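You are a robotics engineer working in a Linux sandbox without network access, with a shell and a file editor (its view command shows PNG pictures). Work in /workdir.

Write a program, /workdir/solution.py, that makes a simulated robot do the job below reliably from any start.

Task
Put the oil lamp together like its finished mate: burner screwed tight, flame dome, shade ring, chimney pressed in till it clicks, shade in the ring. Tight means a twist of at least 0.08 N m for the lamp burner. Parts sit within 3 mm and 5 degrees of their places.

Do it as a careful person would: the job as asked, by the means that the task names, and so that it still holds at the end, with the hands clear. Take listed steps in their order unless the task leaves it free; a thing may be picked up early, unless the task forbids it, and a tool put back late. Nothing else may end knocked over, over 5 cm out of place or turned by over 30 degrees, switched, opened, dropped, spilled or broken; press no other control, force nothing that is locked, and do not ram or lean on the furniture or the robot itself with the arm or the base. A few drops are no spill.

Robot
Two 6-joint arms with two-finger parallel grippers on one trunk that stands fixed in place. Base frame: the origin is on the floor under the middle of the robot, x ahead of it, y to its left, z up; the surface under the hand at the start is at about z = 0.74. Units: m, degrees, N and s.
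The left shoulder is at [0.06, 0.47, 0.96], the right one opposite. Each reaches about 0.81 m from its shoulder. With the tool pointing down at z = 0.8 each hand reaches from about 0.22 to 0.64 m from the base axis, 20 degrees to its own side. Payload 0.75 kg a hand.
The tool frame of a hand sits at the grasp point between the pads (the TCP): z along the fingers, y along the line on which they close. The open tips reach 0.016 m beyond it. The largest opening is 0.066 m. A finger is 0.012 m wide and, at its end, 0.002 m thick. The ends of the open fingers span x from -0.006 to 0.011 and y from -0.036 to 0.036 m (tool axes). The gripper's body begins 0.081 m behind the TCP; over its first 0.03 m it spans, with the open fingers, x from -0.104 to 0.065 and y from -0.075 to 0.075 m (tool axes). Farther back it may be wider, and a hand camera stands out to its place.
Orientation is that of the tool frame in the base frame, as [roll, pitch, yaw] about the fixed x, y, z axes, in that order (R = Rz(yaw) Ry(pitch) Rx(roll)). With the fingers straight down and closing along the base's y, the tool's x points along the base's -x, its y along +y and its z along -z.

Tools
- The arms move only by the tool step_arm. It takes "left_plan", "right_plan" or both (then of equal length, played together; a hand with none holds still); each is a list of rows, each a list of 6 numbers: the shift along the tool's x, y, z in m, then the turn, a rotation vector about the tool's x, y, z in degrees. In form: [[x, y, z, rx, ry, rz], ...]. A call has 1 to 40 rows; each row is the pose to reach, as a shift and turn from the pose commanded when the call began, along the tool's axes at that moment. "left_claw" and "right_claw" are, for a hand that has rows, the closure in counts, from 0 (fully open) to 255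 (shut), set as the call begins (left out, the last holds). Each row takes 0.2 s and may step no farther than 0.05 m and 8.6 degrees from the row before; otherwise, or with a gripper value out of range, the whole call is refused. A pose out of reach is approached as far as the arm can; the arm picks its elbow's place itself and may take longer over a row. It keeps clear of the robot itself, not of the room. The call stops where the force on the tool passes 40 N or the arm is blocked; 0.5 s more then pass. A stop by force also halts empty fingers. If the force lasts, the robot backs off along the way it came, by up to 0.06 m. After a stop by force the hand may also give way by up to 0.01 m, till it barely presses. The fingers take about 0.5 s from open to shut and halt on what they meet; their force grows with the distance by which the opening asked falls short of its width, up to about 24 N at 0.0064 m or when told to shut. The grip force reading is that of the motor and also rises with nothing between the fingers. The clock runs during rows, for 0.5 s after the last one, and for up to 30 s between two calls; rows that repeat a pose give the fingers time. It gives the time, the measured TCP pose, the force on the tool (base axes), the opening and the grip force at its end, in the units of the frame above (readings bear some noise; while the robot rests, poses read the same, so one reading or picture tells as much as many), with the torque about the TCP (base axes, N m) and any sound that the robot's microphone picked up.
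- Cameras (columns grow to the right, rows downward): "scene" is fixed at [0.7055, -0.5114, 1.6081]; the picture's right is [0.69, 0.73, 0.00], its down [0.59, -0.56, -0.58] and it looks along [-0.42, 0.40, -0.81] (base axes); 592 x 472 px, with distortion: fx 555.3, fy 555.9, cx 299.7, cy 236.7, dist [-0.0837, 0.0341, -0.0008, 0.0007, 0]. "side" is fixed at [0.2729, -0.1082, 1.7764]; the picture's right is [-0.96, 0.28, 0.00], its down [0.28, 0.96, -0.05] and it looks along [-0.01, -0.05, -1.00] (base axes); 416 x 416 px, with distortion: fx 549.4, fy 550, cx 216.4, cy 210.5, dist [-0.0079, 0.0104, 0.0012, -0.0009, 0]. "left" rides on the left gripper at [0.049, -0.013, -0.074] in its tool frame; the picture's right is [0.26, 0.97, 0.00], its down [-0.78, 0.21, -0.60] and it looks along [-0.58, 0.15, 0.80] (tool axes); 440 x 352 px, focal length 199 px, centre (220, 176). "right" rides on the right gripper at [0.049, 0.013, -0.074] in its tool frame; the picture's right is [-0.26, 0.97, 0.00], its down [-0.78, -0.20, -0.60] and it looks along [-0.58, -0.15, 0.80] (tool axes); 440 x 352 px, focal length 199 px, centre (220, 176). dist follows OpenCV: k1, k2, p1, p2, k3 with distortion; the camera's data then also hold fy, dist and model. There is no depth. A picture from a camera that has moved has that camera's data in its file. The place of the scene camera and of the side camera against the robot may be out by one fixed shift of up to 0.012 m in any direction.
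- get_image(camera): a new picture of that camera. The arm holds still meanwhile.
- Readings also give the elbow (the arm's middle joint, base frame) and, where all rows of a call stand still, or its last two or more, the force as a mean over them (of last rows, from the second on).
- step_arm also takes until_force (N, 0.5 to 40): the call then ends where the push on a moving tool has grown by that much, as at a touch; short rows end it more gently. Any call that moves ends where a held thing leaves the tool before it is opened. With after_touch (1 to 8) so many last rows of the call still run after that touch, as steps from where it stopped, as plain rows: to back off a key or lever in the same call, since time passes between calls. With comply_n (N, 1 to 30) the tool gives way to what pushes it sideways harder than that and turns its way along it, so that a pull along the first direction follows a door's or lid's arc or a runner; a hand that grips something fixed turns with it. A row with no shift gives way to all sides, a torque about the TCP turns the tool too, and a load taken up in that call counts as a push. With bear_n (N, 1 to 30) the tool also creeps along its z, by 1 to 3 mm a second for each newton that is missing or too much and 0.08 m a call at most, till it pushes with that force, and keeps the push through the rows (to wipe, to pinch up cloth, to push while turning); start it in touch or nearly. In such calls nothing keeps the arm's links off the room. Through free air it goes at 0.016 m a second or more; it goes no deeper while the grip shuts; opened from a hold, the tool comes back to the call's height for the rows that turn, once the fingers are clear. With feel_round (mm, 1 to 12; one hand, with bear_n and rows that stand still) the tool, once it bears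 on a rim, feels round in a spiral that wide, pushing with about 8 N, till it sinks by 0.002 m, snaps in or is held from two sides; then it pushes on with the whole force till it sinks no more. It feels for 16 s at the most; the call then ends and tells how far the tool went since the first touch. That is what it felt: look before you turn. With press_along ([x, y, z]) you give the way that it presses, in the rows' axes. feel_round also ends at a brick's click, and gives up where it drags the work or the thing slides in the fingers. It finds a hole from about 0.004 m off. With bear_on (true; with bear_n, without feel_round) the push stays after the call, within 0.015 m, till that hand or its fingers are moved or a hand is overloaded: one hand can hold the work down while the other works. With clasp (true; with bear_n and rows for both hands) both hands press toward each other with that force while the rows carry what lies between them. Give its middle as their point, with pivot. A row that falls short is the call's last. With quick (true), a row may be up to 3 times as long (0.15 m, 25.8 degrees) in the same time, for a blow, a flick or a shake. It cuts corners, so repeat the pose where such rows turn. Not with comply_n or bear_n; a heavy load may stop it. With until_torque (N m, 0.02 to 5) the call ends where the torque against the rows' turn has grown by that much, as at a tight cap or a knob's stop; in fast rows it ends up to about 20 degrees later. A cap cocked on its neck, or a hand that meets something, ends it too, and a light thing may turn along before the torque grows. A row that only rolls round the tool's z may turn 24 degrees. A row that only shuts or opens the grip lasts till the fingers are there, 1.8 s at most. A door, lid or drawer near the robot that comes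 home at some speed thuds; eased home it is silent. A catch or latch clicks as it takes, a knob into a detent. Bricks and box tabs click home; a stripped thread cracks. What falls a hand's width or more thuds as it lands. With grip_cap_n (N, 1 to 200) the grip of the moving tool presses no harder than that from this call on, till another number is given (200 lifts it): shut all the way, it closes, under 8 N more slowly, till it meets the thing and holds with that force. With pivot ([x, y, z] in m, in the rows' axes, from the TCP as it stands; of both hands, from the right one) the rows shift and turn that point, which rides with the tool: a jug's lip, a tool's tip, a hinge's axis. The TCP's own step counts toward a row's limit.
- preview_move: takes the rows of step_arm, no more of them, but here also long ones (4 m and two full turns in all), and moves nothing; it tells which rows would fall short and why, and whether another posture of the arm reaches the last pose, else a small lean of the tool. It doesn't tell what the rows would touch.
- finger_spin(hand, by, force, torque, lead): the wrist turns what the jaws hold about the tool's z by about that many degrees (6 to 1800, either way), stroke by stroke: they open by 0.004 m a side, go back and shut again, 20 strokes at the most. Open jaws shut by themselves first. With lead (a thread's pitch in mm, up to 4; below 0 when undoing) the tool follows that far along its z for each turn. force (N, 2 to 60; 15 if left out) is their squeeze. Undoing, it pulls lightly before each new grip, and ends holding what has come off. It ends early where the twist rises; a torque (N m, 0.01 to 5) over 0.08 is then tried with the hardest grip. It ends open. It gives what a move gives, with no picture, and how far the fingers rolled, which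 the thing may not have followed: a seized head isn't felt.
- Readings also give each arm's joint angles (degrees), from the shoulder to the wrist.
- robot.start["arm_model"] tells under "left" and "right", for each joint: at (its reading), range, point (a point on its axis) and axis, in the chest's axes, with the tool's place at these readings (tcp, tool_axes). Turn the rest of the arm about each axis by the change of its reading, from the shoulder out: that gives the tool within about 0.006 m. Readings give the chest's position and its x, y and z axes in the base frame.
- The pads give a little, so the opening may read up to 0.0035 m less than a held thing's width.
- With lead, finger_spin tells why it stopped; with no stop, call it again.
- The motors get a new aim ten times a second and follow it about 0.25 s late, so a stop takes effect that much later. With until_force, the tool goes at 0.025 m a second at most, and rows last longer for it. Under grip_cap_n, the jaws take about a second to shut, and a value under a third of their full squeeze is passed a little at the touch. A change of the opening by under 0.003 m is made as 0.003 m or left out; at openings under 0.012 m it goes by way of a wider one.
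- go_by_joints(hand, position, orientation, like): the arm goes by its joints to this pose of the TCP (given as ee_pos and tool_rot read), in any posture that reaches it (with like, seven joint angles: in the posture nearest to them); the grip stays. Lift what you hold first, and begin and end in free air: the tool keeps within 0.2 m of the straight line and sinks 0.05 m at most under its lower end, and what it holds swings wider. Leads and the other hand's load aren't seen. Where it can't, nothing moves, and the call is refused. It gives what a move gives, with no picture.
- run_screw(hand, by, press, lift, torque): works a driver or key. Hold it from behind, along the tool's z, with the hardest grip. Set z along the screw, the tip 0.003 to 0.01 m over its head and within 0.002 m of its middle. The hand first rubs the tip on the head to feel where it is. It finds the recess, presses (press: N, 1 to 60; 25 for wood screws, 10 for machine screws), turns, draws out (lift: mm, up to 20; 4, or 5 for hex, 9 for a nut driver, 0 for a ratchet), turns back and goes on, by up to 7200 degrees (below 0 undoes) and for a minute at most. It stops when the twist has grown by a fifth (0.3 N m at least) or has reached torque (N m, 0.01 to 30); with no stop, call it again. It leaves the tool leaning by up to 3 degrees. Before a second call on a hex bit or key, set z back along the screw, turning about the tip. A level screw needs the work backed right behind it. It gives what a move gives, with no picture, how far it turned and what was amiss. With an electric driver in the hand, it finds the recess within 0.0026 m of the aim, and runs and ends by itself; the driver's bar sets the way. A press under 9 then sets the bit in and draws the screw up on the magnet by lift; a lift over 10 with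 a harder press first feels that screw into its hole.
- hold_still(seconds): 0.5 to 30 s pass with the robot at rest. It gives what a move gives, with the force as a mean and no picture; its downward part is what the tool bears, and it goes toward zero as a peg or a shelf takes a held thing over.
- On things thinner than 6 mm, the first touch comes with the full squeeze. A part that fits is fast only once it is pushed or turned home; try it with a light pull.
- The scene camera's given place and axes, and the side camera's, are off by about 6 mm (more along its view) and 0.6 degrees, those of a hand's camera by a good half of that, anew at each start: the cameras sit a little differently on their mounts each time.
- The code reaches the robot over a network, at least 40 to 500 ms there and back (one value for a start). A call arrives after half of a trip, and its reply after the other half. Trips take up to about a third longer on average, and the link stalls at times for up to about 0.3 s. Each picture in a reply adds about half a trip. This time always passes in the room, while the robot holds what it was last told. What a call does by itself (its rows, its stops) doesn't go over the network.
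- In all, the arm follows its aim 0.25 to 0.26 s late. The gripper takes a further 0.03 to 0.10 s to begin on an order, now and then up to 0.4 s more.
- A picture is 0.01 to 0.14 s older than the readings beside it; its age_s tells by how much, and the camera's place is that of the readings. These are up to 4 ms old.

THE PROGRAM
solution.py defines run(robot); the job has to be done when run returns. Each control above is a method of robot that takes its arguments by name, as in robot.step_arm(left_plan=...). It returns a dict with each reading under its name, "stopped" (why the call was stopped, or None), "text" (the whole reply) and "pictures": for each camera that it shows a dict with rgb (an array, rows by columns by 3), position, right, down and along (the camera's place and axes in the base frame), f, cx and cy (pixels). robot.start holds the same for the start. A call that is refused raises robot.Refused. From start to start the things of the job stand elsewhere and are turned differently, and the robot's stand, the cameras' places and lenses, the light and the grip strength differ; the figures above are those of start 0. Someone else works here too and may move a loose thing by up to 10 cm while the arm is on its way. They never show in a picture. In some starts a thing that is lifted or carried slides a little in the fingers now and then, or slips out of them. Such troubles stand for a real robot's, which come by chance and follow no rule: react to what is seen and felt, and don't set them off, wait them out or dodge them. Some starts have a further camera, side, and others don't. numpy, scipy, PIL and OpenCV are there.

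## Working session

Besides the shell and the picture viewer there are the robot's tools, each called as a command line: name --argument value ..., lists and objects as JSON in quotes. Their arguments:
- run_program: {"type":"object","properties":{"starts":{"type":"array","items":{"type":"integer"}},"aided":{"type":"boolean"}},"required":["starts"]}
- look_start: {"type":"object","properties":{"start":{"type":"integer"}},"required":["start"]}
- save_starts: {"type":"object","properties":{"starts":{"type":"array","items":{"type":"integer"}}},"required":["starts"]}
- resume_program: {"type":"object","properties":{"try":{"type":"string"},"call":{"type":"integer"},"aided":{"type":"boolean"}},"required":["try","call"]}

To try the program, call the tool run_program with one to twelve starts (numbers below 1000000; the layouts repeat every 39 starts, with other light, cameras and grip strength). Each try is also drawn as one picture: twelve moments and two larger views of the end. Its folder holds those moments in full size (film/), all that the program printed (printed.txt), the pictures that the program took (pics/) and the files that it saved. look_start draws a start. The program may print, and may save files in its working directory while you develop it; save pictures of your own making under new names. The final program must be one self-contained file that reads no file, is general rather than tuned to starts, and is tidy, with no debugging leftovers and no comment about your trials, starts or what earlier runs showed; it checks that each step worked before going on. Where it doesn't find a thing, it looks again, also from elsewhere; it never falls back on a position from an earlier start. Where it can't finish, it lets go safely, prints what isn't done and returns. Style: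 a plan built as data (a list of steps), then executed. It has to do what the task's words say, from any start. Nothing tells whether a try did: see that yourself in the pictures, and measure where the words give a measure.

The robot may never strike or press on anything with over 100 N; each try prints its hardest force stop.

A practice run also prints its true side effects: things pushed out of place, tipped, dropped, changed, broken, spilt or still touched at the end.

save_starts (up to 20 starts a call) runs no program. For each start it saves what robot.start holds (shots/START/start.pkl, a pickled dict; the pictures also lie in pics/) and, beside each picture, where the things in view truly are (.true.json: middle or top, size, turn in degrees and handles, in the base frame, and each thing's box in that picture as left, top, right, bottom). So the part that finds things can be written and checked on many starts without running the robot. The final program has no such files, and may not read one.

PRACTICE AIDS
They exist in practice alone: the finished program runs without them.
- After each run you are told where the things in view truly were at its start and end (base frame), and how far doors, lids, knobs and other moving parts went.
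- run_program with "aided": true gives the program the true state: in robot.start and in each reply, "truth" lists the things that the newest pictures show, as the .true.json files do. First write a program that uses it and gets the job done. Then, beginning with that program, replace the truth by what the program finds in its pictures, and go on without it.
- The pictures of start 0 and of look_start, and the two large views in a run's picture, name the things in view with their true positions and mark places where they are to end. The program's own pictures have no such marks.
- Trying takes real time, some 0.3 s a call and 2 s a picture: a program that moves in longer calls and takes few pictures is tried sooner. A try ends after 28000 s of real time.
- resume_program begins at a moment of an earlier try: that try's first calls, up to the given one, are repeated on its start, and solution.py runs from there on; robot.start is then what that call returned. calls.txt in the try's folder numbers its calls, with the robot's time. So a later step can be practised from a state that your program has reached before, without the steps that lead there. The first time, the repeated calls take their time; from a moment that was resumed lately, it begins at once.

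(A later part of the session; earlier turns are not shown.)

```bash
cd /workdir && cat src/s4_arm.py src/s5_plan.py
```

```text
# ---------------------------------------------------------------- moving

PARKED = np.array([0.0, -42, 132, 0, 85, 0])
CLUTTER_TOP = TABLE + 0.04
STIFFNESS = np.array([43, 265, 227, 10.4, 37, 10.4])
SLOW_END = (0.01, 0.006, 0.003, 0.0015, 0.0005, 0)


def clearance(points, obstacles, floor):
    """How far points keep from the floor, the robot's stand and the obstacles, up to 0.06 m."""
    least = min(points[:, 2].min() - floor, np.maximum(*(points[:, ::2] - [ROBOT_FRONT, ROBOT_TOP]).T).min(), 0.06)
    for shape, back in obstacles:
        local = carry(back, points)
        local = local[norm(local - shape.middle, axis=1) < shape.size + max(least, 0)]
        if len(local):
            least = min(least, shape.distance(local).min())
    return least


def room_at(hand, q, obstacles, gap, load=(), floor=TABLE, grazing=False):
    """The clearance of an arm and its load in a true posture; grazing fingers need only stay above the floor."""
    elbow, wrist, tool = chain(hand, q)
    body = np.vstack([carry(tool, GRIPPER), np.linspace(elbow, wrist, 8)])
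    fingers = np.vstack([finger_cuts(gap, np.linspace(0.016, -0.075, 11)).reshape(-1, 3), *load])
    fingers = carry(tool, fingers)
    below = 0 if grazing and fingers[:, 2].min() > floor else floor
    return min(clearance(body, obstacles, floor), clearance(fingers, obstacles, below))


class Trouble(Exception):
    """A step did not go as it should; it may be tried again."""


class Arms:
    """Moves the arms to true poses, making up for the joints' friction, and takes the pictures."""

    def __init__(self, robot):
        self.robot, self.world = robot, World()
        self.cameras = [camera for camera in ('scene', 'side') if camera in robot.start['pictures']]
        self.read(robot.start)
        self.command = dict(self.world.joints)
        self.in_step, self.sounds = dict.fromkeys(HANDS, False), ''
        self.learnt = {hand: np.zeros((2, 6)) for hand in HANDS}
        self.lag = {hand: np.zeros(6) for hand in HANDS}

    def read(self, reply):
        self.reply = reply
        for hand in HANDS:
            q = np.delete(reply[f'{hand}_joint angles'], 2)
            axes = Rotation.from_euler('xyz', reply[f'{hand}_tool_rot'], degrees=True).as_matrix()
            fine = posture_near(hand, pose(reply[f'{hand}_ee_pos'], axes), q)
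            self.world.joints[hand] = q if fine is None or abs(fine - q).max() > 0.3 else (q + fine) / 2
            self.world.gap[hand] = reply[f'{hand}_finger_gap']

    def call(self, control, **arguments):
        self.read(getattr(self.robot, control)(**arguments))
        self.sounds += str(self.reply.get('heard') or '')
        return self.reply

    def heard_click(self):
        return 'click' in self.sounds or 'snap' in self.sounds

    def feel(self, hand):
        """Makes sure that the fingers still have their part."""
        name, world = self.held(hand), self.world
        if name and not HOLDS[name].gaps[0] < world.gap[hand] < HOLDS[name].gaps[1]:
            world.lay(name, world.frame(name), ON_TABLE)
            world.lost.add(name)
            raise Trouble(f'the {name} is not between the fingers')

    def picture(self, camera):
        return self.world.view(camera, self.robot.get_image(camera=camera)['pictures'][camera])

    def held(self, hand):
        return next((name for name, body in self.world.bodies.items() if body.parent == hand), None)

    # The joints stop short of their command, by more where they lift the arm.

    def lags(self, hand, q):
        """Reading less command for each joint, after it has gone down (row 0) or up (row 1) in angle."""
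        usual = [[0.15, 4.0 * outreach(hand, q), 0.9, 0.2, 0.22, 0.2], [-0.15, 0.28, 0.12, -0.2, -0.22, -0.2]]
        return usual + self.learnt[hand]

    def resume(self, hand):
        """After a stop, the robot commands the pose that the arm has got to."""
        self.lag[hand] = np.zeros(6)
        self.command[hand] = self.world.joints[hand]
        self.in_step[hand] = False

    def send(self, hand, commands, **options):
        """Plays commanded postures as rows; returns why the robot stopped, if it did."""
        frames = [forward(hand, self.command[hand])]
        for q in commands:
            twist = change(frames[-1], forward(hand, q))
            roll = norm(twist[:3]) < 1e-6 and norm(np.cross(twist[3:], frames[-1][:3, 2])) < 1e-6
            count = int(max(norm(twist[:3]) / 0.045, np.degrees(norm(twist[3:])) / (22 if roll else 8))) + 1
            frames += [nudged(frames[-1], twist * k / count) for k in range(1, count + 1)]
        self.command[hand] = commands[-1]
        for first in range(0, len(frames) - 1, 40):
            rows = [change(np.eye(4), inverse(frames[first]) @ frame) for frame in frames[first + 1:first + 41]]
            plan = [[*map(float, row[:3]), *map(float, np.degrees(row[3:]))] for row in rows]
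            reply = self.call('step_arm', **{f'{hand}_plan': plan}, **options)
            self.in_step[hand] &= 'out of reach' not in reply['text']
            if reply['stopped']:
                self.resume(hand)
                break
        self.feel(hand)
        return reply['stopped']

    def follow(self, hand, path, learn=False):
        """Goes through true postures, each joint commanded ahead by its lag; may learn from what it misses.

        A joint that turns back takes up its play before the arm goes on."""
        commands, last = [], self.world.joints[hand]
        moved = np.zeros(6, int)
        for q in path:
            q = q - self.world.offsets(hand, q - self.world.offsets(hand, q))
            going = abs(q - last) > 0.04
            moved = np.where(going, np.sign(q - last), moved).astype(int)
            lag = np.where(moved, self.lags(hand, q)[(moved + 1) // 2, range(6)], self.lag[hand])
            stages = [last] if abs(lag - self.lag[hand]).max() > 0.35 else []
            last, self.lag[hand] = np.where(going, q, last), lag
            commands += [np.where(moved, stage - lag, self.command[hand]) for stage in stages + [last]]
        stop = self.send(hand, commands)
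        if learn and not stop:
            miss = np.clip(self.world.joints[hand] - last, -0.6, 0.6)
            self.learnt[hand][(moved + 1) // 2, range(6)] += 0.2 * miss * abs(moved)
        return stop

    def line(self, hand, *goals, step=0.015):
        """The true postures along straight lines from where the tool is, with a slow end."""
        start, path = self.world.frame(hand), [self.world.posture(hand)]
        for goal in goals:
            twist = change(start, goal)
            length = max(norm(twist[:3]), np.degrees(norm(twist[3:])) * step / 6, 1e-6)
            ending = [left for left in SLOW_END if left < 0.7 * length] if goal is goals[-1] else [0]
            for left in [*np.linspace(length, ending[0], int((length - ending[0]) / step) + 2)[1:-1], *ending]:
                q = posture_near(hand, nudged(start, twist * (1 - left / length)), path[-1])
                if q is None or leeway(q) < -6:
                    raise Trouble('a straight move leaves the reach of the arm')
                path.append(q)
            start = goal
        return path[1:]

    def free_move(self, hand, path, learn=True):
        """Follows a path through free air."""
        if not self.in_step[hand]:
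            self.jump(hand, self.world.joints[hand] - self.lags(hand, self.world.joints[hand]).mean(0))
        stop = self.follow(hand, path, learn)
        if stop:
            raise Trouble(f'the {hand} arm was stopped: {stop}')

    def slide(self, hand, *goals):
        self.free_move(hand, self.line(hand, *goals))

    def settle(self, hand, goal, point, within=0.0008, height=0.002):
        """Brings a point of the tool to its place in the goal, within so much sideways and in height.

        The shoulder and the elbow have the most play, so the tool always comes from above, and the
        last bit sideways is made up by the base and the wrist."""
        for slack in np.linspace(1, 3, 10):
            now = self.world.frame(hand)
            off, turn = carry(goal, point) - carry(now, point), change(now, goal)[3:]
            aside, askew = norm(off[:2]), np.degrees(norm(turn))
            if aside < within * slack and abs(off[2]) < height * slack ** 0.5 and askew < 1.5:
                return
            if off[2] < -0.005:
                self.slide(hand, shifted(goal, Z * min(height, 0.001)))
            elif off[2] > height or aside > 0.004 or askew > 1.5:
                self.slide(hand, shifted(goal, Z * 0.007), shifted(goal, Z * min(height, 0.001)))
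            elif off[2] < -height:
                self.slide(hand, shifted(now, off * [1, 1, 0.8] if aside > within else Z * off[2] * 0.8))
            else:
                self.trim(hand, point, off, turn)
        if norm(carry(goal, point) - carry(self.world.frame(hand), point)) > 0.005:
            raise Trouble(f'the {hand} arm does not get to its place')

    def trim(self, hand, point, off, turn):
        q, now = self.world.posture(hand), self.world.frame(hand) @ pose(point)
        weights = np.array([1, 1, 0.2, 0.04, 0.04, 0.02])
        slopes = np.array([change(now, forward(hand, q + e * 0.01) @ pose(point)) * 100 * weights
                           for e in np.eye(6)]).T
        wanted, options = np.concatenate([off, turn]) * weights, []
        for joints in ([0], [3], [4], [2], [0, 4], [3, 4], [0, 3], [0, 2]):
            steps = np.zeros(6)
            steps[joints] = np.linalg.lstsq(slopes[:, joints], wanted, rcond=None)[0]
            play = sum(norm(slopes[:, j]) ** 2 * (0.3 if j == 2 else 0.08) ** 2 for j in joints)
            options.append((norm(slopes @ steps - wanted) ** 2 + play + 1e-7 * norm(steps) ** 2, steps))
        steps = min(options, key=lambda option: option[0])[1]
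        self.free_move(hand, [q + steps * share for share in (0.4, 0.7, 0.9, 1)])

    def jump(self, hand, q):
        """Goes by the joints to a read posture, where the robot allows it; that puts the command in step."""
        goal = forward(hand, q)
        turned = Rotation.from_matrix(goal[:3, :3]).as_euler('xyz', degrees=True)
        try:
            reply = self.call('go_by_joints', hand=hand, position=goal[:3, 3].tolist(),
                              orientation=turned.tolist(), like=np.insert(q, 2, 0).tolist())
        except self.robot.Refused:
            return
        if reply['stopped']:
            self.resume(hand)
            raise Trouble(f"the {hand} arm was stopped: {reply['stopped']}")
        self.command[hand], self.lag[hand], self.in_step[hand] = q, self.world.joints[hand] - q, True
        self.feel(hand)

    def press(self, hand, force, point):
        """Commands each joint so far beyond its reading that a point of the tool pushes straight down."""
        q = self.world.joints[hand]
        heights = np.array([carry(forward(hand, q + e * 0.01), point)[2] for e in np.eye(6)])
        levers = (carry(forward(hand, q), point)[2] - heights) / np.radians(0.01)
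        down, up = self.lags(hand, q)
        self.lag[hand] = down + (up - down) * ramp(levers, -0.03, 0.03)
        goal = q - self.lag[hand] + np.degrees(force * levers / STIFFNESS)
        return self.send(hand, np.linspace(self.command[hand], goal, 6)[1:])

    def grip(self, hand, gap):
        counts = int(np.clip(round(255 * (1 - gap / OPEN)), 0, 255))
        self.call('step_arm', **{f'{hand}_plan': [[0] * 6] * 3, f'{hand}_claw': counts})
        if self.reply['stopped']:
            self.resume(hand)
        self.feel(hand)

    # Keeping clear of things.

    def load(self, hand):
        name = self.held(hand)
        return [carry(self.world.within(name, hand), self.world.bodies[name].shape.points())] if name else []

    def travel(self, hand, goal):
        """Goes to a true posture, lifting the arm from the shoulder as far as is needed to pass over things."""
        start, obstacles, load = self.world.posture(hand), self.world.obstacles(), self.load(hand)

        def room(q, floor=TABLE):
            return room_at(hand, q, obstacles, self.world.gap[hand], load, floor)

        def between(a, b):
            return list(np.linspace(a, b, int(max(abs(b - a) / [3, 3, 3, 7, 6, 7])) + 2)[1:])

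        ends, options = [room(start), room(goal)], []
        for lifts in sorted(itertools.product((0, 6, 12, 20, 30, 45, 60), repeat=2), key=sum):
            a, b = (q - np.eye(6)[1] * min(lift, q[1] - JOINT_LOW[1]) for q, lift in zip((start, goal), lifts))
            legs = between(start, a), between(a, b), between(b, goal)
            near = max(norm(forward(hand, q)[:2, 3] - forward(hand, a)[:2, 3]) for q in legs[1]) < 0.05
            wanted = min(0.03, 0.7 * min(ends)) if near else 0.035
            spare = min(min(room(q, TABLE if near else CLUTTER_TOP) for q in legs[1] + [a]) - wanted,
                        *(min(map(room, leg)) - min(0.015, 0.6 * end, end) for leg, end in zip(legs[::2], ends)))
            options.append((spare, legs))
            if spare >= 0:
                break
        spare, legs = max(options, key=lambda option: option[0])
        if spare < -0.012:
            raise Trouble('there is no clear way for the arm')
        path = [q for leg, a in zip(legs, (start, legs[0][-1], legs[1][-1])) if norm(leg[-1] - a) > 0.01 for q in leg]
        if path:
            self.free_move(hand, path, learn=False)

    def park(self, hand):
        if norm(self.world.posture(hand) - PARKED) > 12:
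            self.travel(hand, PARKED)


# ---------------------------------------------------------------- choosing hands, grasps and places

@dataclass(frozen=True)
class Hold:
    """How a part is handled."""
    height: float           # of the fingertips on its axis
    gaps: tuple             # the least and the most that the opening reads with the part in it
    opening: float          # of the fingers as they go round it
    leans: tuple = ()       # of the tool against its axis as it goes onto the lamp, the best first
    rises: tuple = ()       # above its seat, at which it is lined up with the lamp
    waists: tuple = ()      # where on its axis it is taken when it lies, the best first
    bend: float = 0.0       # that the elbow needs under its weight, or the force reading stops the arm


HOLDS = {
    'font': Hold(0.088, (0.023, 0.034), 0.046, bend=48),
    'burner': Hold(0.007, (0.035, 0.051), OPEN, (0,), (0.011,), (0.02,)),
    'dome': Hold(0.014, (0.019, 0.029), 0.042, (20, 10, 30, 0, 40), (0.021,), (0.011,)),
    'ring': Hold(0.002, (0.044, 0.055), 0.062, (20, 10, 30, 0, 40), (0.025,)),
    'chimney': Hold(0.086, (0.02, 0.045), 0.041, (10, 20, 0, 30), (0.033, 0.018), (0.087, 0.099, 0.008)),
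    'shade': Hold(0.0605, (0.044, 0.056), OPEN, (20, 30, 10, 40, 0), (0.124, 0.016)),
}
PARTS = tuple(SEAT)
LEANS = (10, 20, 0, 30, 40, 50, 60)
SLANTS = (30, 22, 38, 10, 0, -15, -30, -45, 48)
ROLLS = (0, 14, -14, 22, -22, 29, -29, 38, -38, 48, -48)
TURNS = range(0, 360, 15)
CLEAR_TURNS = {'ring': range(30, 360, 60), 'burner': [turn for turn in TURNS if (turn + 45) % 180 <= 90]}
TOO_DEAR, DEAD_END = 2.0, 20
FONT_OUTREACH = 0.53


@dataclass
class Way:
    """A way to take or to put a part: the tool's frame in the part's, the part's frame, the posture above it."""
    cost: float = np.inf
    hand: str = None
    grasp: np.ndarray = None
    frame: np.ndarray = None
    posture: np.ndarray = None

    def plus(self, cost):
        return replace(self, cost=self.cost + cost)


def cheapest(ways):
    return min(ways, key=lambda way: way.cost, default=Way())


def upright_grasp(name, lean, turn):
    axes = spin(Z, turn) @ spin(Y, 180 - lean)
    return pose(Z * (HOLDS[name].height + 0.003 * np.sin(np.radians(lean))) - axes @ FINGERTIP, axes)


def lying_grasps(waist, lean, roll=0):
    """The tool's two frames across a lying part, rolled about its axis from straight above."""
    both = (spin(Z, roll + 90 - 90 * way) @ spin(Y, 180 - way * lean) for way in (1, -1))
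    return [pose(Z * waist - axes @ (FINGERTIP - Z * (0.004 if roll else 0.008)), axes) for axes in both]


def lean_of(grasp):
    """How far the tool leans against a part's axis: above zero with the camera on the lower side."""
    return np.degrees(np.arctan2(-grasp[2, 0], -grasp[2, 2]))


def turned(frame):
    return [frame @ pose(axes=spin(Z, turn)) for turn in TURNS]


class Planner:
    """Weighs the ways in which the arms can take the parts and put them somewhere."""

    def __init__(self, world):
        self.world, self.outlooks = world, {}

    def best(self, hand, name, pairs, rise, obstacles, roll=0):
        """The best of these (frame, grasp) pairs to come down to from so far above, with the wrist near a roll."""
        now, bend, options, best = self.world.posture(hand), HOLDS[name].bend, [], Way()
        for frame, grasp in pairs:
            for first in postures(hand, shifted(frame @ grasp, Z * rise)):
                last = posture_near(hand, frame @ grasp, first) if leeway(first, bend) > 0 else None
                if last is not None and leeway(last) > 0 and first[4] * last[4] > 0 and abs(last - first).max() < 45:
                    cost = 0.002 * (abs(first - now).max() + abs(first[5] - roll)) + 0.004 * abs(first[3])
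                    cost += 0.3 * (first[4] < 0) + ramp(min(leeway(first, bend), leeway(last)), 18, 0) ** 2
                    options.append((Way(cost, hand, grasp, frame, first), last))
        for way, last in sorted(options, key=lambda option: option[0].cost):
            if way.cost < best.cost:
                room = min(room_at(hand, q, obstacles, HOLDS[name].opening, grazing=True)
                           for q in np.linspace(way.posture, last, 3))
                best = cheapest([best, way.plus(2 * ramp(room, 0.025, 0.004) ** 2 if room > 0.004 else np.inf)])
        return best

    def take(self, hand, name, frame, grasps):
        obstacles = self.world.obstacles(name, self.world.bodies[name].parent or name)
        return self.best(hand, name, [(frame, grasp) for grasp in grasps], 0.065, obstacles)

    def take_upright(self, hand, name, frame, lean):
        turns = CLEAR_TURNS[name] if name in self.world.turn_known else TURNS
        return self.take(hand, name, frame, [upright_grasp(name, lean, turn) for turn in turns])

    def takes(self, hand, name):
        """The ways in which a hand can take a part from where it is, the best first."""
        frame, tilt = self.world.frame(name), self.world.tilt(name)
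        if tilt < 20:
            ways = [self.take_upright(hand, name, frame, lean).plus(0.15 * rank) for rank, lean in enumerate(LEANS)]
        else:
            ways = []
            for choice, waist in enumerate(HOLDS[name].waists):
                if cheapest(ways).cost == np.inf:
                    ways = [self.take(hand, name, frame, [grasp]).plus(0.15 * rank + abs(roll) / 20 + choice)
                            for rank, slant in enumerate(SLANTS) for roll in ROLLS
                            for grasp in lying_grasps(waist, tilt - slant, roll)]
        return sorted((way for way in ways if way.cost < np.inf), key=lambda way: way.cost)

    def onto_lamp(self, hand, name, grasp, font):
        if not -12 < lean_of(grasp) < max(HOLDS[name].leans) + 12:
            return Way()
        return self.best(hand, name, [(seat, grasp) for seat in turned(font @ pose(Z * SEAT[name]))],
                         HOLDS[name].rises[0] + 0.025, self.world.obstacles(name, 'font'),
                         -150 * MIRROR[hand] if name == 'burner' else 0)

    def servers(self, name, font):
        """The cost of putting a part on the lamp, for each hand and lean with which it can be done."""
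        costs = {(hand, lean): self.onto_lamp(hand, name, upright_grasp(name, lean, 0), font).cost + 0.2 * rank
                 for hand in HANDS for rank, lean in enumerate(HOLDS[name].leans)}
        return {key: cost for key, cost in costs.items() if cost < TOO_DEAR}

    def viewpoint(self, hand):
        """A posture in which a hand's camera sees the top of the lamp from the side."""
        axes = spin(Y, 155)
        tool = pose(-axes @ carry(MOUNT[hand], Z * 0.21), axes)
        tops = turned(self.world.frame('font') @ pose(Z * 0.13))
        return self.best(hand, 'shade', [(top, tool) for top in tops], 0, self.world.obstacles())

    def workable(self, font):
        """Whether the lamp can be put together with the font at this frame, the wrist turning all round."""
        obstacles = self.world.obstacles('font', 'burner')
        tools = [seat @ upright_grasp('burner', 0, 0) for seat in turned(font @ pose(Z * SEAT['burner']))]
        return any(cost < 0.9 and all(room_at(hand, q, obstacles, OPEN) > 0.012
                                      for tool in tools for q in postures(hand, tool)[:1])
                   for (hand, _), cost in self.servers('burner', font).items()) and bool(self.servers('shade', font))

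    def direct(self, name, frame, servers):
        """The best way to take a standing part such that the same hand can put it on the lamp."""
        best = Way()
        for (hand, lean), cost in sorted(servers.items(), key=lambda item: item[1]):
            if cost < best.cost and angle(frame[:3, 2], Z) < 20:
                best = cheapest([best, self.take_upright(hand, name, frame, lean).plus(cost)])
        return best

    def spots(self, hand, name, servers, shun):
        """Free spots for a part, well apart, each with its cost, the best first."""
        world, options, spots = self.world, [], []
        others = [(world.middle(other), world.bodies[other].shape.size) for other in world.known()
                  if name not in (other, world.bodies[other].parent)]
        for spot in table_grid(0.02, (0.25, 0.58)):
            room = min((norm((at - spot)[:2]) - size for at, size in others), default=1) - SHAPES[name].radius
            far = {side: max(abs(norm((spot - SHOULDER[side])[:2]) - 0.42) - 0.05, 0) / 0.18 for side in HANDS}
            cost = 2 * ramp(room, 0.08, 0.02) ** 2 + ramp(spot[0], 0.32, 0.22) + norm((world.middle(name) - spot)[:2])
            cost += far[hand] ** 2 + min((far[side] ** 2 for side, _ in servers), default=0)
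            if room > 0.02 and world.inland(spot) > -0.015 and (shun is None or norm((shun - spot)[:2]) > 0.16):
                options.append((cost + 0.4 * ramp(world.inland(spot), 0.05, -0.015) ** 2, spot))
        for cost, spot in sorted(options, key=lambda option: option[0]):
            if all(norm(spot - other) > (0.05 if name == 'font' else 0.035) for _, other in spots):
                spots.append((cost, spot))
        return spots[:14]

    def places(self, hand, name, shun=None):
        """Free places from which a part can go on to the lamp, each as its cost and its frames, the best first."""
        servers, places = {} if name == 'font' else self.servers(name, self.world.frame('font')), []
        for (cost, spot), rest in itertools.product(self.spots(hand, name, servers, shun), RESTS[name]):
            frames = [resting(SHAPES[name], rest, spot, turn) for turn in TURNS]
            if rest[0]:
                grasps = lying_grasps(HOLDS[name].waists[0], rest[0] - SLANTS[0])
                places.append((cost + 2.6, [f for f in frames if self.take(hand, name, f, grasps).cost < 0.7]))
            elif name != 'font':
                places.append((cost + min(self.direct(name, frames[0], servers).cost, DEAD_END), frames))
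            elif len(places) < 5 and norm((spot - SHOULDER[hand])[:2]) < 0.57 and self.outlook(frames[0]) < np.inf:
                places.append((cost + self.outlook(frames[0]), frames))
        return sorted(places, key=lambda place: place[0])

    def onto_table(self, hand, name, grasp, places):
        best, obstacles = Way(), self.world.obstacles(name)
        for cost, frames in places:
            if cost < best.cost:
                way = self.best(hand, name, [(frame, grasp) for frame in frames], 0.04, obstacles)
                best = cheapest([best, way.plus(cost)])
        return best

    def inwards(self, hand):
        """The tool's frame after sliding the held font over free table, near enough for the shoulder to lift it."""
        world, tool, now = self.world, self.world.frame(hand), self.world.posture(hand)
        back, options = unit((SHOULDER[hand] - tool[:3, 3]) * [1, 1, 0]), []
        load = [carry(world.within('font', hand), SHAPES['font'].points())]
        for far, swing in itertools.product(np.linspace(0.02, 0.16, 8), range(-15, 16, 3)):
            goal = pose(SHOULDER[hand], spin(Z, swing)) @ shifted(tool, back * far - SHOULDER[hand])
            q = posture_near(hand, goal, now)
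            if q is not None and leeway(q) > -3:
                options.append((max(outreach(hand, q), FONT_OUTREACH) + 0.1 * norm(change(tool, goal)[:3]), goal, q))
        for cost, goal, q in sorted(options, key=lambda option: option[0]):
            if cost < outreach(hand, now) and all(room_at(hand, at, world.obstacles(), world.gap[hand], load, 0) > 0.008
                                                  for at in np.linspace(now, q, 6)[1:]):
                return goal

    def relay(self, name, shun=None):
        """The best way to take a part in order to set it down where it is handier."""
        best = Way()
        for hand in HANDS:
            takes = self.takes(hand, name)[:10]
            places = self.places(hand, name, shun) if takes else []
            for way in takes:
                if places and way.cost + places[0][0] < best.cost:
                    best = cheapest([best, way.plus(self.onto_table(hand, name, way.grasp, places).cost)])
        return best if best.cost < DEAD_END or name == 'font' else Way()

    def route(self, name):
        """The way to take a part, and whether it can go straight onto the lamp then."""
        way = self.direct(name, self.world.frame(name), self.servers(name, self.world.frame('font')))
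        relay = self.relay(name) if way.cost > TOO_DEAR else Way()
        return (relay, False) if relay.cost < way.cost + 1 else (way, True)

    def blocker(self, name):
        """A loose part without which there would be a way for this one."""
        return next((other for other in PARTS[PARTS.index(name) + 1:] if other in self.world.known()
                     and Planner(self.world.supposing(gone=[other])).route(name)[0].cost < np.inf), None)

    def outlook(self, font):
        """What it will cost to fetch the parts, with the lamp growing at this frame."""
        def cost(name):
            world = self.world.supposing(font, PARTS[:PARTS.index(name)])
            return min(Planner(world).route(name)[0].cost, DEAD_END) / 2

        key = tuple(font[:2, 3].round(3))
        if key not in self.outlooks:
            loose = [name for name in PARTS if name in self.world.known()]
            self.outlooks[key] = sum(map(cost, loose)) if self.workable(font) else np.inf
        return self.outlooks[key]

    def font_should_move(self):
        cost = self.outlook(self.world.frame('font'))
        return cost == np.inf or cost > 5 and self.relay('font').cost < cost
```

```bash
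cd /workdir && sed -n 1,280p src/s6_job.py
```

```text
# ---------------------------------------------------------------- the job

LOOKOUTS = [PARKED + [turn, out, -out, 0, 0, 0] for turn, out in ((45, 35), (65, 15), (10, 30))]
PUSH = 0.005
SCREW_PUSH, TIGHT = 16, 0.1
OVER_WHEEL = 0.0145
TRIES = 7


class Job:
    """The skills of which the plan is made."""

    def __init__(self, robot):
        self.arms = Arms(robot)
        self.world = self.arms.world
        self.planner = Planner(self.world)
        self.views = []

    # Looking.

    def look(self, *cameras):
        """Takes new pictures; returns the things seen in them, and those that weren't where they should be."""
        world, seen, missed, self.views = self.world, set(), set(), []
        for name, body in world.bodies.items():
            world.loosen(name, spread(0.3, 0.5) if body.parent in HANDS else 0 if body.parent else NUDGE / 900)
        for camera in cameras:
            self.views.append(self.arms.picture(camera))
            for name, found in world.observe(self.views[-1]).items():
                if found is not None:
                    (seen if found else missed).add(name)
        seen |= {world.bodies[name].parent for name in seen}
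        return seen, missed - seen

    def watch(self, hand):
        """Looks from a hand, and seeks anew whatever has been moved; returns the things seen."""
        world, (seen, missed) = self.world, self.look(hand)
        strays = {name for name in missed if world.bodies[name].parent is None} - {'mate'}
        if strays:
            views = self.views
            strays -= self.look(*self.arms.cameras)[0]
            self.views = ([self.arms.picture(hand)] if strays else views) + self.views
        for name in strays:
            world.lost.add(name)
            if world.search(name, self.views) and world.track(self.views[0], name):
                seen.add(name)
            world.lost.discard(name)
        return seen

    def see(self, hand, name):
        if name not in self.watch(hand):
            if self.world.bodies[name].parent not in HANDS:
                self.world.lost.add(name)
            raise Trouble(f'the {name} is not where it was')

    def seek(self, name):
        """Looks for a thing in the latest pictures: on the table, and on the lamp if it was last there."""
        world = self.world
        near = (name in PARTS and name in world.bodies and 'font' in world.known()
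                and norm((world.middle(name) - world.middle('font'))[:2]) < 0.06)
        return world.search(name, self.views) or near and world.search_lamp(name, self.views)

    def find(self, *names):
        """Seeks what is missing of these: with the fixed cameras, with the arms out of their way, from the hands."""
        arms, world = self.arms, self.world

        def missing():
            return [name for name in ('mate', 'shade', 'font', *PARTS[:-1]) if name not in world.known()]

        free = [hand for hand in HANDS if not arms.held(hand)]
        stands = [(None, None)] + [(hand, q) for hand in free[::-1] for q in LOOKOUTS]
        for hand, q in stands:
            if not set(names) & set(missing()):
                break
            for other in free:
                arms.park(other) if other != hand else arms.travel(hand, q)
            self.look(*arms.cameras, *([hand] if hand else []))
            for name in missing():
                self.seek(name)
        return not set(names) & set(missing())

    def need(self, *names):
        if not self.find(*names):
            raise Trouble(f"could not find the {' or the '.join(set(names) - set(self.world.known()))}")

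    # Taking and leaving.

    def approach(self, hand, posture):
        for other in HANDS:
            if other != hand:
                self.arms.park(other)
        self.arms.travel(hand, posture)

    def close_in(self, hand, name, grasp, rise, within, height):
        """Brings the open fingers to so far above a grasp, looking after each move."""
        world = self.world
        for _ in range(3):
            before = world.middle(name)
            self.arms.settle(hand, shifted(world.frame(name) @ grasp, Z * rise), FINGERTIP, within, height)
            self.see(hand, name)
            if norm(world.middle(name) - before) > 0.012:
                raise Trouble(f'the {name} has been moved')
            off = carry(world.frame(name) @ grasp, FINGERTIP) + Z * rise - carry(world.frame(hand), FINGERTIP)
            if norm(off[:2]) < within + 0.0005 and abs(off[2]) < height + 0.0005:
                break

    def close(self, hand, name):
        """Shuts the fingers on a part, which centres it between them."""
        world = self.world
        self.arms.grip(hand, 0)
        held = world.within(name, hand)
        nearest = carry(held, Z * carry(inverse(held), FINGERTIP)[2])
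        world.put(name, hand, shifted(held, -Y * nearest[1]), spread([1.5, 0.5, 1.5], [1.5, 3, 1.5]))
        self.arms.feel(hand)

    def grasp(self, name, way):
        """Takes hold of a part; False if a first look calls for another way."""
        arms, world, hand = self.arms, self.world, way.hand
        arms.grip(hand, HOLDS[name].opening)
        self.approach(hand, way.posture)
        self.see(hand, name)
        if name in RODS and name not in world.turn_known and world.tilt(name) < 20:
            world.find_turn(self.views[0], name)
            return False
        twist = change(way.frame, world.frame(name))
        if norm(twist[:3]) > 0.015 or norm(twist[3:]) > 0.15:
            return False
        top = carry(world.frame(name), SHAPES[name].points())[:, 2].max()
        above = top - carry(world.frame(name) @ way.grasp, FINGERTIP)[2] + 0.008
        self.close_in(hand, name, way.grasp, min(above, 0.045), 0.0015, 0.003)
        self.close_in(hand, name, way.grasp, 0, 0.001, 0.0012)
        self.close(hand, name)
        self.watch(hand)
        return True

    def pick(self, name, way):
        on_table = self.world.bodies[name].parent is None
        if not self.grasp(name, way):
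            return False
        self.lift(way.hand, 0.04 if on_table else None)
        self.watch(way.hand)
        return True

    def bring(self, hand, name, frame):
        """Moves a held part straight to a frame, or against what is in its way."""
        tool = frame @ inverse(self.world.within(name, hand))
        return self.arms.follow(hand, self.arms.line(hand, tool, step=0.006))

    def leave(self, hand, name, parent, rise=None):
        """Opens the fingers, leaving their part on the table or on the lamp, and lifts them."""
        world = self.world
        self.press(hand, name, 0)
        if parent:
            world.mount(name)
        else:
            world.lay(name, world.frame(name), NUDGE / 2)
        self.arms.grip(hand, HOLDS[name].opening)
        self.lift(hand, rise)

    def lift(self, hand, rise=None, least=0.025):
        """Lifts a hand straight up: by so much, or till it and its load are above the things next to them."""
        arms, world = self.arms, self.world
        nearer = self.planner.inwards(hand) if arms.held(hand) == 'font' else None
        if nearer is not None:
            arms.free_move(hand, arms.line(hand, shifted(nearer, Z * 0.008), step=0.008), learn=False)
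            self.watch(hand)
        tool = world.frame(hand)
        if rise is None:
            low = carry(tool, np.vstack([FINGERTIP, *arms.load(hand)]))[:, 2].min()
            tops = [carry(world.frame(name), world.bodies[name].shape.points())[:, 2].max() for name in world.known()
                    if name != arms.held(hand) and norm((world.middle(name) - tool[:3, 3])[:2]) < 0.06]
            rise = max(max(tops, default=TABLE) + 0.012 - low, least)
        for share in (1, 0.75, 0.5, 0.25):
            goal = shifted(tool, Z * rise * share)
            q = posture_near(hand, goal, world.posture(hand))
            if q is not None and leeway(q, HOLDS[arms.held(hand)].bend if arms.held(hand) else 0) > -5:
                stop = arms.follow(hand, arms.line(hand, goal))
                if stop:
                    raise Trouble(f'the {hand} arm was stopped: {stop}')
                break

    def set_down(self, hand, name, shun=None):
        """Sets a held part down on a free place."""
        world, planner = self.world, self.planner
        way = planner.onto_table(hand, name, world.within(hand, name), planner.places(hand, name, shun))
        if way.cost == np.inf:
            raise Trouble(f'there is no place for the {name}')
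        self.approach(hand, way.posture)
        self.watch(hand)
        if clearance(carry(way.frame, SHAPES[name].points()), world.obstacles(name), 0) < 0.01:
            raise Trouble(f'the place for the {name} has been taken')
        self.arms.slide(hand, shifted(way.frame, Z * 0.012) @ inverse(world.within(name, hand)))
        self.watch(hand)
        self.bring(hand, name, shifted(way.frame, -Z * 0.003))
        self.leave(hand, name, None)
        self.see(hand, name)

    def empty_hands(self):
        for hand in HANDS:
            if self.arms.held(hand):
                self.set_down(hand, self.arms.held(hand))

    def move(self, name, shun=None):
        """Carries a part to a handier place."""
        for _ in range(4):
            way = self.planner.relay(name, shun)
            if way.cost == np.inf:
                break
            if self.pick(name, way):
                return self.set_down(way.hand, name, shun)
        raise Trouble(f'there is no way to move the {name}')

    def fetch(self, name):
        """Gets a part into a hand that can put it on the lamp, by way of other places if need be."""
        world, planner = self.world, self.planner
        for _ in range(9):
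            self.need('font', name)
            hand = world.bodies[name].parent
            if hand in HANDS:
                way = planner.onto_lamp(hand, name, world.within(hand, name), world.frame('font'))
                if way.cost < np.inf:
                    return way
                self.set_down(hand, name)
                continue
            way, straight = planner.route(name)
            if way.cost == np.inf:
                blocker = planner.blocker(name)
                if not blocker:
                    break
                self.move(blocker, world.middle(blocker))
            elif self.pick(name, way) and not straight:
                self.set_down(way.hand, name)
        raise Trouble(f'there is no way to take the {name}')

    # At the lamp.

    def aim(self, name, rise, aside=(0, 0)):
        """A held part's frame when it is upright so far above its seat."""
        part, seat = self.world.frame(name), self.world.frame('font') @ pose([*aside, SEAT[name] + rise])
        return pose(seat[:3, 3], cv2.Rodrigues(np.cross(part[:3, 2], seat[:3, 2]))[0] @ part[:3, :3])

    def misfit(self, name):
        """How far a part is off the lamp's axis, above its seat, and askew."""
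        frame = self.world.within(name, 'font')
        return norm(frame[:2, 3]), frame[2, 3] - SEAT[name], angle(frame[:3, 2], Z)

    def sits(self, name, slack):
        """Whether a part is on the lamp, straight and at most so far above its seat."""
        self.need('font', name)
        aside, rise, askew = self.misfit(name)
        return self.world.bodies[name].parent == 'font' and aside < 0.0025 and -0.003 < rise < slack and askew < 4

    def take_seated(self, name):
        """Takes hold of a part where it sits on the lamp; returns the hand."""
        planner, font = self.planner, self.world.frame('font')
        if name == 'burner':
            way = cheapest(planner.onto_lamp(hand, name, upright_grasp(name, 0, 0), font) for hand in HANDS)
        else:
            way = planner.direct(name, self.world.frame(name), planner.servers(name, font))
        if way.cost == np.inf:
            raise Trouble(f'there is no way to take the {name}')
        if name == 'burner':
            self.arms.grip(way.hand, OPEN)
            self.approach(way.hand, way.posture)
            self.regrip(way.hand)
        elif not self.grasp(name, way):
            raise Trouble(f'the {name} has been moved')
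        return way.hand

    def align(self, hand, name, rise):
        world = self.world
        for _ in range(4):
            before, held = world.middle('font'), world.within(name, hand)
            self.arms.settle(hand, self.aim(name, rise) @ inverse(held), held[:3, 3])
            if 'font' not in self.watch(hand) and 'font' not in self.look(*self.arms.cameras)[0]:
                world.lost.add('font')
            if 'font' in world.lost or norm(world.middle('font') - before) > 0.012:
                raise Trouble('the font has been moved')
            if self.misfit(name)[0] < 0.001 and self.misfit(name)[2] < 2:
```

```bash
cd /workdir && sed -n 280,520p src/s6_job.py; cat dev/harness.py dev/short.sh dev/st.py
```

```text
            if self.misfit(name)[0] < 0.001 and self.misfit(name)[2] < 2:
                break

    def offer(self, name):
        """Fetches a part and lines it up just above its seat; returns the hand."""
        way = self.fetch(name)
        self.approach(way.hand, way.posture)
        before = self.world.middle('font')
        self.watch(way.hand)
        if norm(self.world.middle('font') - before) > 0.025:
            raise Trouble('the font has been moved')
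        for rise in HOLDS[name].rises:
            self.align(way.hand, name, rise)
        return way.hand

    def sink(self, hand, name, depth):
        """Lowers a held part with a light push, feeling round if it stays more than so far above its seat."""
        self.bring(hand, name, self.aim(name, depth - PUSH))
        if self.misfit(name)[1] > depth + 0.002:
            self.watch(hand)
            if self.misfit(name)[2] > 10:
                raise Trouble(f'the {name} has turned in the fingers')
        for radius in (0.001, 0.002, 0.003):
            if self.misfit(name)[1] < depth + 0.002:
                return
            back = inverse(self.world.within(name, hand))
            rise = self.misfit(name)[1] - PUSH
            ring = [self.aim(name, rise, spin(Z, turn)[:2, 0] * radius) @ back for turn in range(0, 361, 45)]
            self.arms.follow(hand, self.arms.line(hand, *ring))
            self.bring(hand, name, self.aim(name, max(depth, self.misfit(name)[1] - 0.004) - PUSH))
        if self.misfit(name)[1] > depth + 0.003:
            raise Trouble(f'the {name} does not go down onto its seat')

    def inspect(self, name):
        """Takes a fresh look from the side at how a part sits on the lamp."""
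        way = cheapest(self.planner.viewpoint(hand) for hand in HANDS)
        if way.cost < np.inf:
            self.arms.grip(way.hand, OPEN)
            self.approach(way.hand, way.posture)
            self.world.loosen(name, spread(1.5, 2))
            self.watch(way.hand)

    def check_seat(self, hand, name):
        if name not in self.watch(hand) or not self.sits(name, 0.0025):
            self.inspect(name)
            if not self.sits(name, 0.0025):
                raise Trouble(f'the {name} does not sit right')
        self.world.seat(name)

    def press(self, hand, name, force):
        return self.arms.press(hand, force, self.world.within(name, hand)[:3, 3])

    def twist(self, hand, name, degrees, **options):
        """Turns a held part clockwise about its own axis, keeping up the push."""
        arms, held = self.arms, self.world.within(name, hand)
        path = [arms.command[hand]]
        start = forward(hand, path[0]) @ held
        for turn in np.linspace(0, degrees, int(degrees / 7.8) + 2)[1:]:
            q = posture_near(hand, start @ pose(axes=spin(Z, -turn)) @ inverse(held), path[-1])
            if q is None:
                raise Trouble('the turn leaves the reach of the arm')
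            path.append(q)
        return arms.send(hand, path[1:], **options)

    def regrip(self, hand):
        """Lets go of the burner, winds the wrist back and takes it again."""
        arms, world = self.arms, self.world
        if arms.held(hand):
            self.leave(hand, 'burner', 'font', 0.03 - carry(world.within(hand, 'burner'), FINGERTIP)[2])
        world.put('burner', 'font', pose(Z * (SEAT['burner'] + 0.002)), spread([0.5, 0.5, 1.5], 1))
        arms.send(hand, np.linspace(arms.command[hand], [*arms.command[hand][:5], -155 * MIRROR[hand]], 16)[1:])
        self.see(hand, 'burner')
        grasp = upright_grasp('burner', 0, heading_of(world.within(hand, 'burner')[:3, 1]) - 90)
        arms.settle(hand, shifted(world.frame('burner') @ grasp, Z * OVER_WHEEL), FINGERTIP, 0.001, 0.0015)
        self.close(hand, 'burner')

    # The steps.

    def survey(self, _):
        for hand in HANDS:
            if not self.arms.in_step[hand]:
                self.arms.jump(hand, PARKED)
        self.find('mate', 'font', *PARTS)
        self.need('font')
        for view in self.views:
            self.world.map_table(view)

    def calibrate(self, _):
        for hand in HANDS:
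            for posture in LOOKOUTS:
                self.approach(hand, posture)
                if self.world.anchor(self.arms.picture(hand)):
                    break

    def place_font(self, name):
        self.empty_hands()
        self.need(name)
        if self.planner.font_should_move():
            self.move(name)

    def screw_in(self, name):
        arms, stops = self.arms, 0
        if self.sits(name, 0.006):
            hand = self.take_seated(name)
        else:
            if not self.planner.workable(self.world.frame('font')):
                self.empty_hands()
                self.move('font')
            hand = self.offer(name)
            self.sink(hand, name, 0.005)
        for _ in range(14):
            if MIRROR[hand] * arms.command[hand][5] > 60:
                self.regrip(hand)
            self.press(hand, name, SCREW_PUSH)
            stop = self.twist(hand, name, 135 - MIRROR[hand] * arms.command[hand][5], until_torque=TIGHT)
            stops = stops + 1 if stop and 'torque' in stop else 0
            if stops == 2:
                break
        self.leave(hand, name, 'font')
        self.check_seat(hand, name)
        if stops < 2:
            raise Trouble(f'the {name} does not get tight')

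    def set_on(self, name):
        if not self.sits(name, 0.002):
            hand = self.offer(name)
            self.sink(hand, name, 0)
            self.leave(hand, name, 'font')
            self.check_seat(hand, name)

    def press_in(self, name):
        arms, seated = self.arms, self.sits(name, 0.005)
        if seated and arms.heard_click():
            return
        hand = self.take_seated(name) if seated else self.offer(name)
        arms.sounds = ''
        self.bring(hand, name, self.aim(name, -0.001))
        for force in range(5, 41, 4):
            if arms.heard_click() or self.press(hand, name, force):
                break
        if not arms.heard_click():
            raise Trouble(f'the {name} has not clicked')
        self.leave(hand, name, 'font')
        self.world.put(name, 'font', pose(Z * SEAT[name]), spread(0.7, 1))
        self.check_seat(hand, name)

    def finish(self, name):
        self.inspect(name)
        self.set_on(name)
        for hand in HANDS:
            self.arms.park(hand)
        self.look(*self.arms.cameras)
        for part in PARTS:
            if not self.sits(part, 0.003):
                raise Trouble(f'the {part} does not sit right')

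    # When something goes wrong.

    def recover(self):
        """Keeps what is safely held, leaves what is on the lamp there, lifts the hands and seeks what was lost."""
        arms, world = self.arms, self.world
        for hand in HANDS:
            if arms.held(hand):
                with suppress(Trouble):
                    arms.grip(hand, 0)
            name = arms.held(hand)
            if name in PARTS and 'font' in world.known() and self.misfit(name)[0] < 0.006 and self.misfit(name)[1] < 0.006:
                self.leave(hand, name, 'font')
            elif world.frame(hand)[2, 3] < TABLE + 0.26:
                if not name:
                    arms.grip(hand, max(world.gap[hand], 0.058))
                self.lift(hand, least=0.05)
            else:
                continue
            self.look(hand)
            for name in sorted(world.lost):
                self.seek(name)

    def attempt(self, step, troubled=False):
        """Does a step, and tries again after trouble; tells whether it is done."""
        self.arms.sounds = ''
        for tries in range(TRIES):
            try:
                if tries or troubled:
                    self.recover()
                step.skill(self, step.part)
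                return True
            except (Trouble, self.arms.robot.Refused) as trouble:
                print(f'Trouble when I came to {step.words}: {trouble}.')
        return False

    def give_up(self, _):
        self.empty_hands()
        for hand in HANDS:
            self.arms.park(hand)


@dataclass(frozen=True)
class Step:
    words: str
    skill: callable
    part: str = None


PLAN = [
    Step('find the parts', Job.survey),
    Step('look at the parts from each hand', Job.calibrate),
    Step('stand the font within reach', Job.place_font, 'font'),
    Step('screw the burner tight', Job.screw_in, 'burner'),
    Step('set the flame dome on the burner', Job.set_on, 'dome'),
    Step('set the shade ring on the burner', Job.set_on, 'ring'),
    Step('press the chimney in till it clicks', Job.press_in, 'chimney'),
    Step('set the shade in the ring', Job.set_on, 'shade'),
    Step('clear the hands and check the lamp', Job.finish, 'shade'),
]


def run(robot):
    job = Job(robot)
    for number, step in enumerate(PLAN):
        if not job.attempt(step):
            job.attempt(Step('put everything down', Job.give_up), troubled=True)
            print('Not done: ' + '; '.join(left.words for left in PLAN[number:]) + '.')
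            return
    print('The lamp is put together.')

# ======== development harness
import pickle, builtins, time as _time, copy as _copy, traceback, base64, zlib
np.set_printoptions(linewidth=220, suppress=True, precision=2)
_LOG = open('log.txt', 'w')
def note(*a): builtins.print(*a, file=_LOG, flush=True)
def print(*a): builtins.print(*a); note('PRINT', *a)
_TRUE={'china lamp font':'font','lamp burner':'burner','flame dome':'dome','shade ring':'ring','lamp shade':'shade','lamp chimney':'chimney','finished oil lamp':'mate'}
def _snap(w):
    d = {k: _copy.deepcopy(v) for k, v in w.__dict__.items() if k not in ('bodies', 'options', 'last_fit')}
    d['bodies'] = {n: (b.parent, b.base.copy()) for n, b in w.bodies.items()}
    return d
def _restore(w, d):
    for n, (p, b) in d['bodies'].items(): w.put(n, p, b, np.eye(6))
    w.__dict__.update({k: v for k, v in d.items() if k != 'bodies'})
class _Proxy:
    def __init__(s, robot):
        s.robot, s.start, s.Refused, s.n, s.looks, s.calls, s.truth = robot, robot.start, robot.Refused, _RESUME_AT, [], [], {}
        s.seen(robot.start)
    def seen(s, r):
        s.fresh = {_TRUE[t['name']]: t for t in r.get('truth', []) if t['name'] in _TRUE}; s.truth.update(s.fresh)
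        if 'burner' in s.fresh:
            t = s.fresh['burner']; t['centre'] = np.array(t['centre']) - spin(Z, t['yaw']) @ [0.005, 0, 0]
    def __getattr__(s, name):
        def f(**k):
            try: r = getattr(s.robot, name)(**k)
            except s.Refused as e: note('REFUSED', name, e); raise
            s.n += 1; s.seen(r)
            s.calls.append((s.n, name, k, {a: b for a, b in r.items() if a != 'pictures'}))
            if name == 'get_image': s.pic = (s.n, k['camera'], {a: b for a, b in r['pictures'][k['camera']].items() if a != 'rgb'})
            elif name != 'preview_move':
                h = k.get('hand') or ('left' if 'left_plan' in k else 'right'); extra = {a: b for a, b in k.items() if a not in ('left_plan', 'right_plan', 'position', 'orientation', 'like', 'hand')}
                note(f"#{s.n} {r['time']:.1f}s {name[:4]} {h[0]} n={len(k.get(h + '_plan', []))}", extra or '', (np.array(r[h + '_ee_pos']) * 1e3).round(1), 'gap', round(r[h + '_finger_gap'] * 1e3, 1), 'F', r[h + '_wrist_force'], r[h + '_ft_torque'], *[l for l in r['text'].split('\n') if not l.startswith(('time', 'left_', 'right_', 'chest', 'right joints', 'left joints'))])
            return r
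        return f
_RESUME_AT, _STATE = 0, None
def _wrap(cls, name, before=None, after=None):
    old = getattr(cls, name)
    def new(self, *a, **k):
        if before: before(self, *a, **k)
        r = old(self, *a, **k)
        if after: after(self, r, *a, **k)
        return r
    setattr(cls, name, new)
def _before_view(w, camera, picture):
    if hasattr(_P, 'pic') and 'pic' in _P.__dict__: _P.looks.append((*_P.pic, _snap(w), dict(_P.fresh)))
def _after_track(w, r, view, name):
    if r is not None:
        f = w.last_fit; _T.append(f"{name[:2] if ' ' not in name else 'ms'}{'' if r else '!'}:{f.quality:.2f}/{f.share:.1f}/{w.surprise if f.quality > 0.5 else -1:.0f}" if f.share else name[:2] + ':none')
def _after_observe(w, r, view, *but):
    if but: return
    o = []
    for n, t in _P.fresh.items():
        if n in w.bodies and r.get(n) and n != 'mate': o.append(f"{n[:2]}{((w.middle(n) - t['centre']) * 1e3).round(1)}" + (f"t{angle(w.frame(n)[:3, 2], Z):.1f}/{t['tilt']}" if w.bodies[n].parent else ''))
    note(f'#{_P.n} look {view.camera}', *_T, '| err', *o); _T.clear()
def _after_search(w, r, name, views): note('search', name, [v.camera for v in views], r, np.round(sorted([e for e, f in w.options])[::-1][:3], 2), w.middle(name).round(3).tolist() if r else ''); _T.clear()
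def _after_settle(a, r, hand, goal, point, *x, **k): note('  settle', (carry(a.world.frame(hand), point) - carry(goal, point)) * 1e3, np.degrees(change(goal, a.world.frame(hand))[3:]), 'q', a.world.posture(hand).round(0))
_T = []
_wrap(World, 'view', _before_view); _wrap(World, 'track', None, _after_track); _wrap(World, 'observe', None, _after_observe); _wrap(World, 'search', None, _after_search)
_wrap(World, 'fit_fingers', None, lambda w, r, v: note('fingers', v.camera, r, w.state[w.slot[v.camera, 'mount']][:3] * 1e3))
_wrap(Arms, 'settle', None, _after_settle)
_wrap(World, 'find_turn', None, lambda w, r, v, n: note('turn', n, w.spoke_score.max().round(2), np.median(w.spoke_score).round(2), round(heading_of(w.frame(n)[:3, 0])), _P.truth.get(n, {}).get('yaw', 0)))
for _n in ('pick', 'set_down', 'move', 'align', 'sink', 'regrip', 'leave', 'find', 'inspect', 'take_seated'):
    _wrap(Job, _n, (lambda n: lambda j, *a: note('>>', n, *[(x.hand, round(float(x.cost), 2), round(angle(-x.grasp[:3, 2], Z)), x.posture.round(0).tolist()) if isinstance(x, Way) else x for x in a]) if n != 'find' else None)(_n))
_wrap(Job, 'bring', None, lambda j, r, hand, name, frame: note('  misfit', (j.world.within(name, 'font')[:3, 3] - Z * SEAT.get(name, 0)) * 1e3, round(j.world.tilt(name), 1)) if name != 'font' else None)
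_wrap(Job, 'check_seat', None, lambda j, r, hand, name: note('  seat', name, np.array(j.misfit(name)) * [1e3, 1e3, 1]))
def mark(job, label):
    note('MARK', label, _P.n)
    d = dict(world=_snap(job.world), arms={k: _copy.deepcopy(v) for k, v in job.arms.__dict__.items() if k not in ('robot', 'world', 'reply')}, job={k: _copy.deepcopy(v) for k, v in job.__dict__.items() if k not in ('arms', 'world', 'views', 'view', 'planner')})
    pickle.dump(d, open(f'mark_{_P.n}.pkl', 'wb'))
_run = run
def run(robot):
    global _P
    _P = _Proxy(robot); t = _time.time()
    try: (globals().get('experiment') or _run)(_P)
    except Exception: note(traceback.format_exc()); builtins.print(traceback.format_exc()[-900:])
    finally:
        pickle.dump((_P.looks, _P.calls), open('looks.pkl', 'wb')); note('real', round(_time.time() - t), 'cpu', round(_time.process_time()))

def truth(job, *names, cam='scene'):
    _P.get_image(camera=cam); note('  truth', *[f"{n} {(np.array(_P.fresh[n]['centre']) * 1e3).round(1)} yaw {_P.fresh[n]['yaw']} tilt {_P.fresh[n]['tilt']} {({k: v for k, v in _P.fresh[n].items() if k not in ('name', 'centre', 'size', 'yaw', 'tilt', 'foot_top_z', 'box')}) or ''};" for n in names if n in _P.fresh])

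_wrap(Arms, 'press', lambda a, h, f, p: setattr(a, '_q0', a.world.joints[h]), lambda a, r, h, f, p: note('  press', f, 'moved', a.world.joints[h] - a._q0, 'lag', a.world.joints[h] - a.command[h]))
_wrap(World, 'search_lamp', None, lambda w, r, name, views: (note('search_lamp', name, r, np.round(sorted([e for e, f in w.options])[::-1][:3], 2), (w.within(name, 'font')[:3, 3] - Z * SEAT[name]) * 1e3 if r else '', w.tilt(name) if r else ''), _T.clear()))
_wrap(Job, 'recover', lambda j: note('>> recover'))
def _attempt(job, step, troubled=False, old=Job.attempt):
    if step.words in job.__dict__.setdefault('done', set()): return True
    note('STEP', step.words); ok = old(job, step, troubled)
    if ok: job.done.add(step.words); mark(job, step.part)
    return ok
Job.attempt = _attempt
def _job_init(job, robot, old=Job.__init__):
    if _STATE: robot.start.setdefault('pictures', {})
    old(job, robot)
    if _STATE:
        d = pickle.loads(zlib.decompress(base64.b64decode(_STATE))); _restore(job.world, d['world']); job.arms.__dict__.update(d['arms']); job.__dict__.update(d['job'])
Job.__init__ = _job_init
_wrap(Job, 'offer', None, lambda j, r, name: mark(j, 'offered ' + name))

_wrap(Job, 'inspect', None, lambda j, r, name: note('  inspected', *[f"{n}{np.array(j.misfit(n)) * [1e3, 1e3, 1]}" for n in PARTS if n in j.world.bodies and j.world.bodies[n].parent == 'font']))
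_wrap(World, 'anchor', None, lambda w, r, v: (note('anchor', v.camera, r, np.degrees(w.state[w.slot[v.camera, 'joints']])), _T.clear()))
#!/bin/bash
# compact log: short.sh [rundir]
d=${1:-$(ls -d /workdir/runs/* | tail -1)}; [ -d "$d" ] || d=$(ls -d /workdir/runs/$1 2>/dev/null || ls -d /workdir/runs/$1* | head -1)
sed -E "s/  */ /g; s/ step / /; s/\[ /[/g; s/ \]/]/g; s/, 'grip_cap_n': 200//; s/\{'(right|left)_claw': ([0-9]+)\}/claw\2/; s/ [0-9.]+s ([lr]) n=/ \1/; s/ \(the readings are from after the stop\)//; s/ stops so far: [0-9]+, the hardest at [0-9]+ N//; s/(stopped in row [0-9]+[^;]*);.*/\1/; s/, /,/g; s/gap /g/; s/ F \[[^]]*\] \[[^]]*\]//" $d/log.txt
"""st.py prefix: first misfit after each sink/press, final seat errors, troubles"""
import sys,glob,re,numpy as np
np.set_printoptions(linewidth=200,suppress=True,precision=1)
M={}
for d in sorted(glob.glob('/workdir/runs/'+sys.argv[1]+'*')):
    L=open(d+'/log.txt').read().split('\n'); name=None
    for l in L:
        m=re.match(r'MARK offered (\w+)',l)
        if m: name=m[1]
        m=re.match(r'  misfit \[(.*)\] (.*)',l)
        if m and name: v=np.array(m[1].split(),float); M.setdefault(name,[]).append((np.hypot(*v[:2]),v[2])); name=None
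for n,v in M.items(): v=np.array(v); print(n,'aside',v[:,0],'\n     rise',v[:,1])
```

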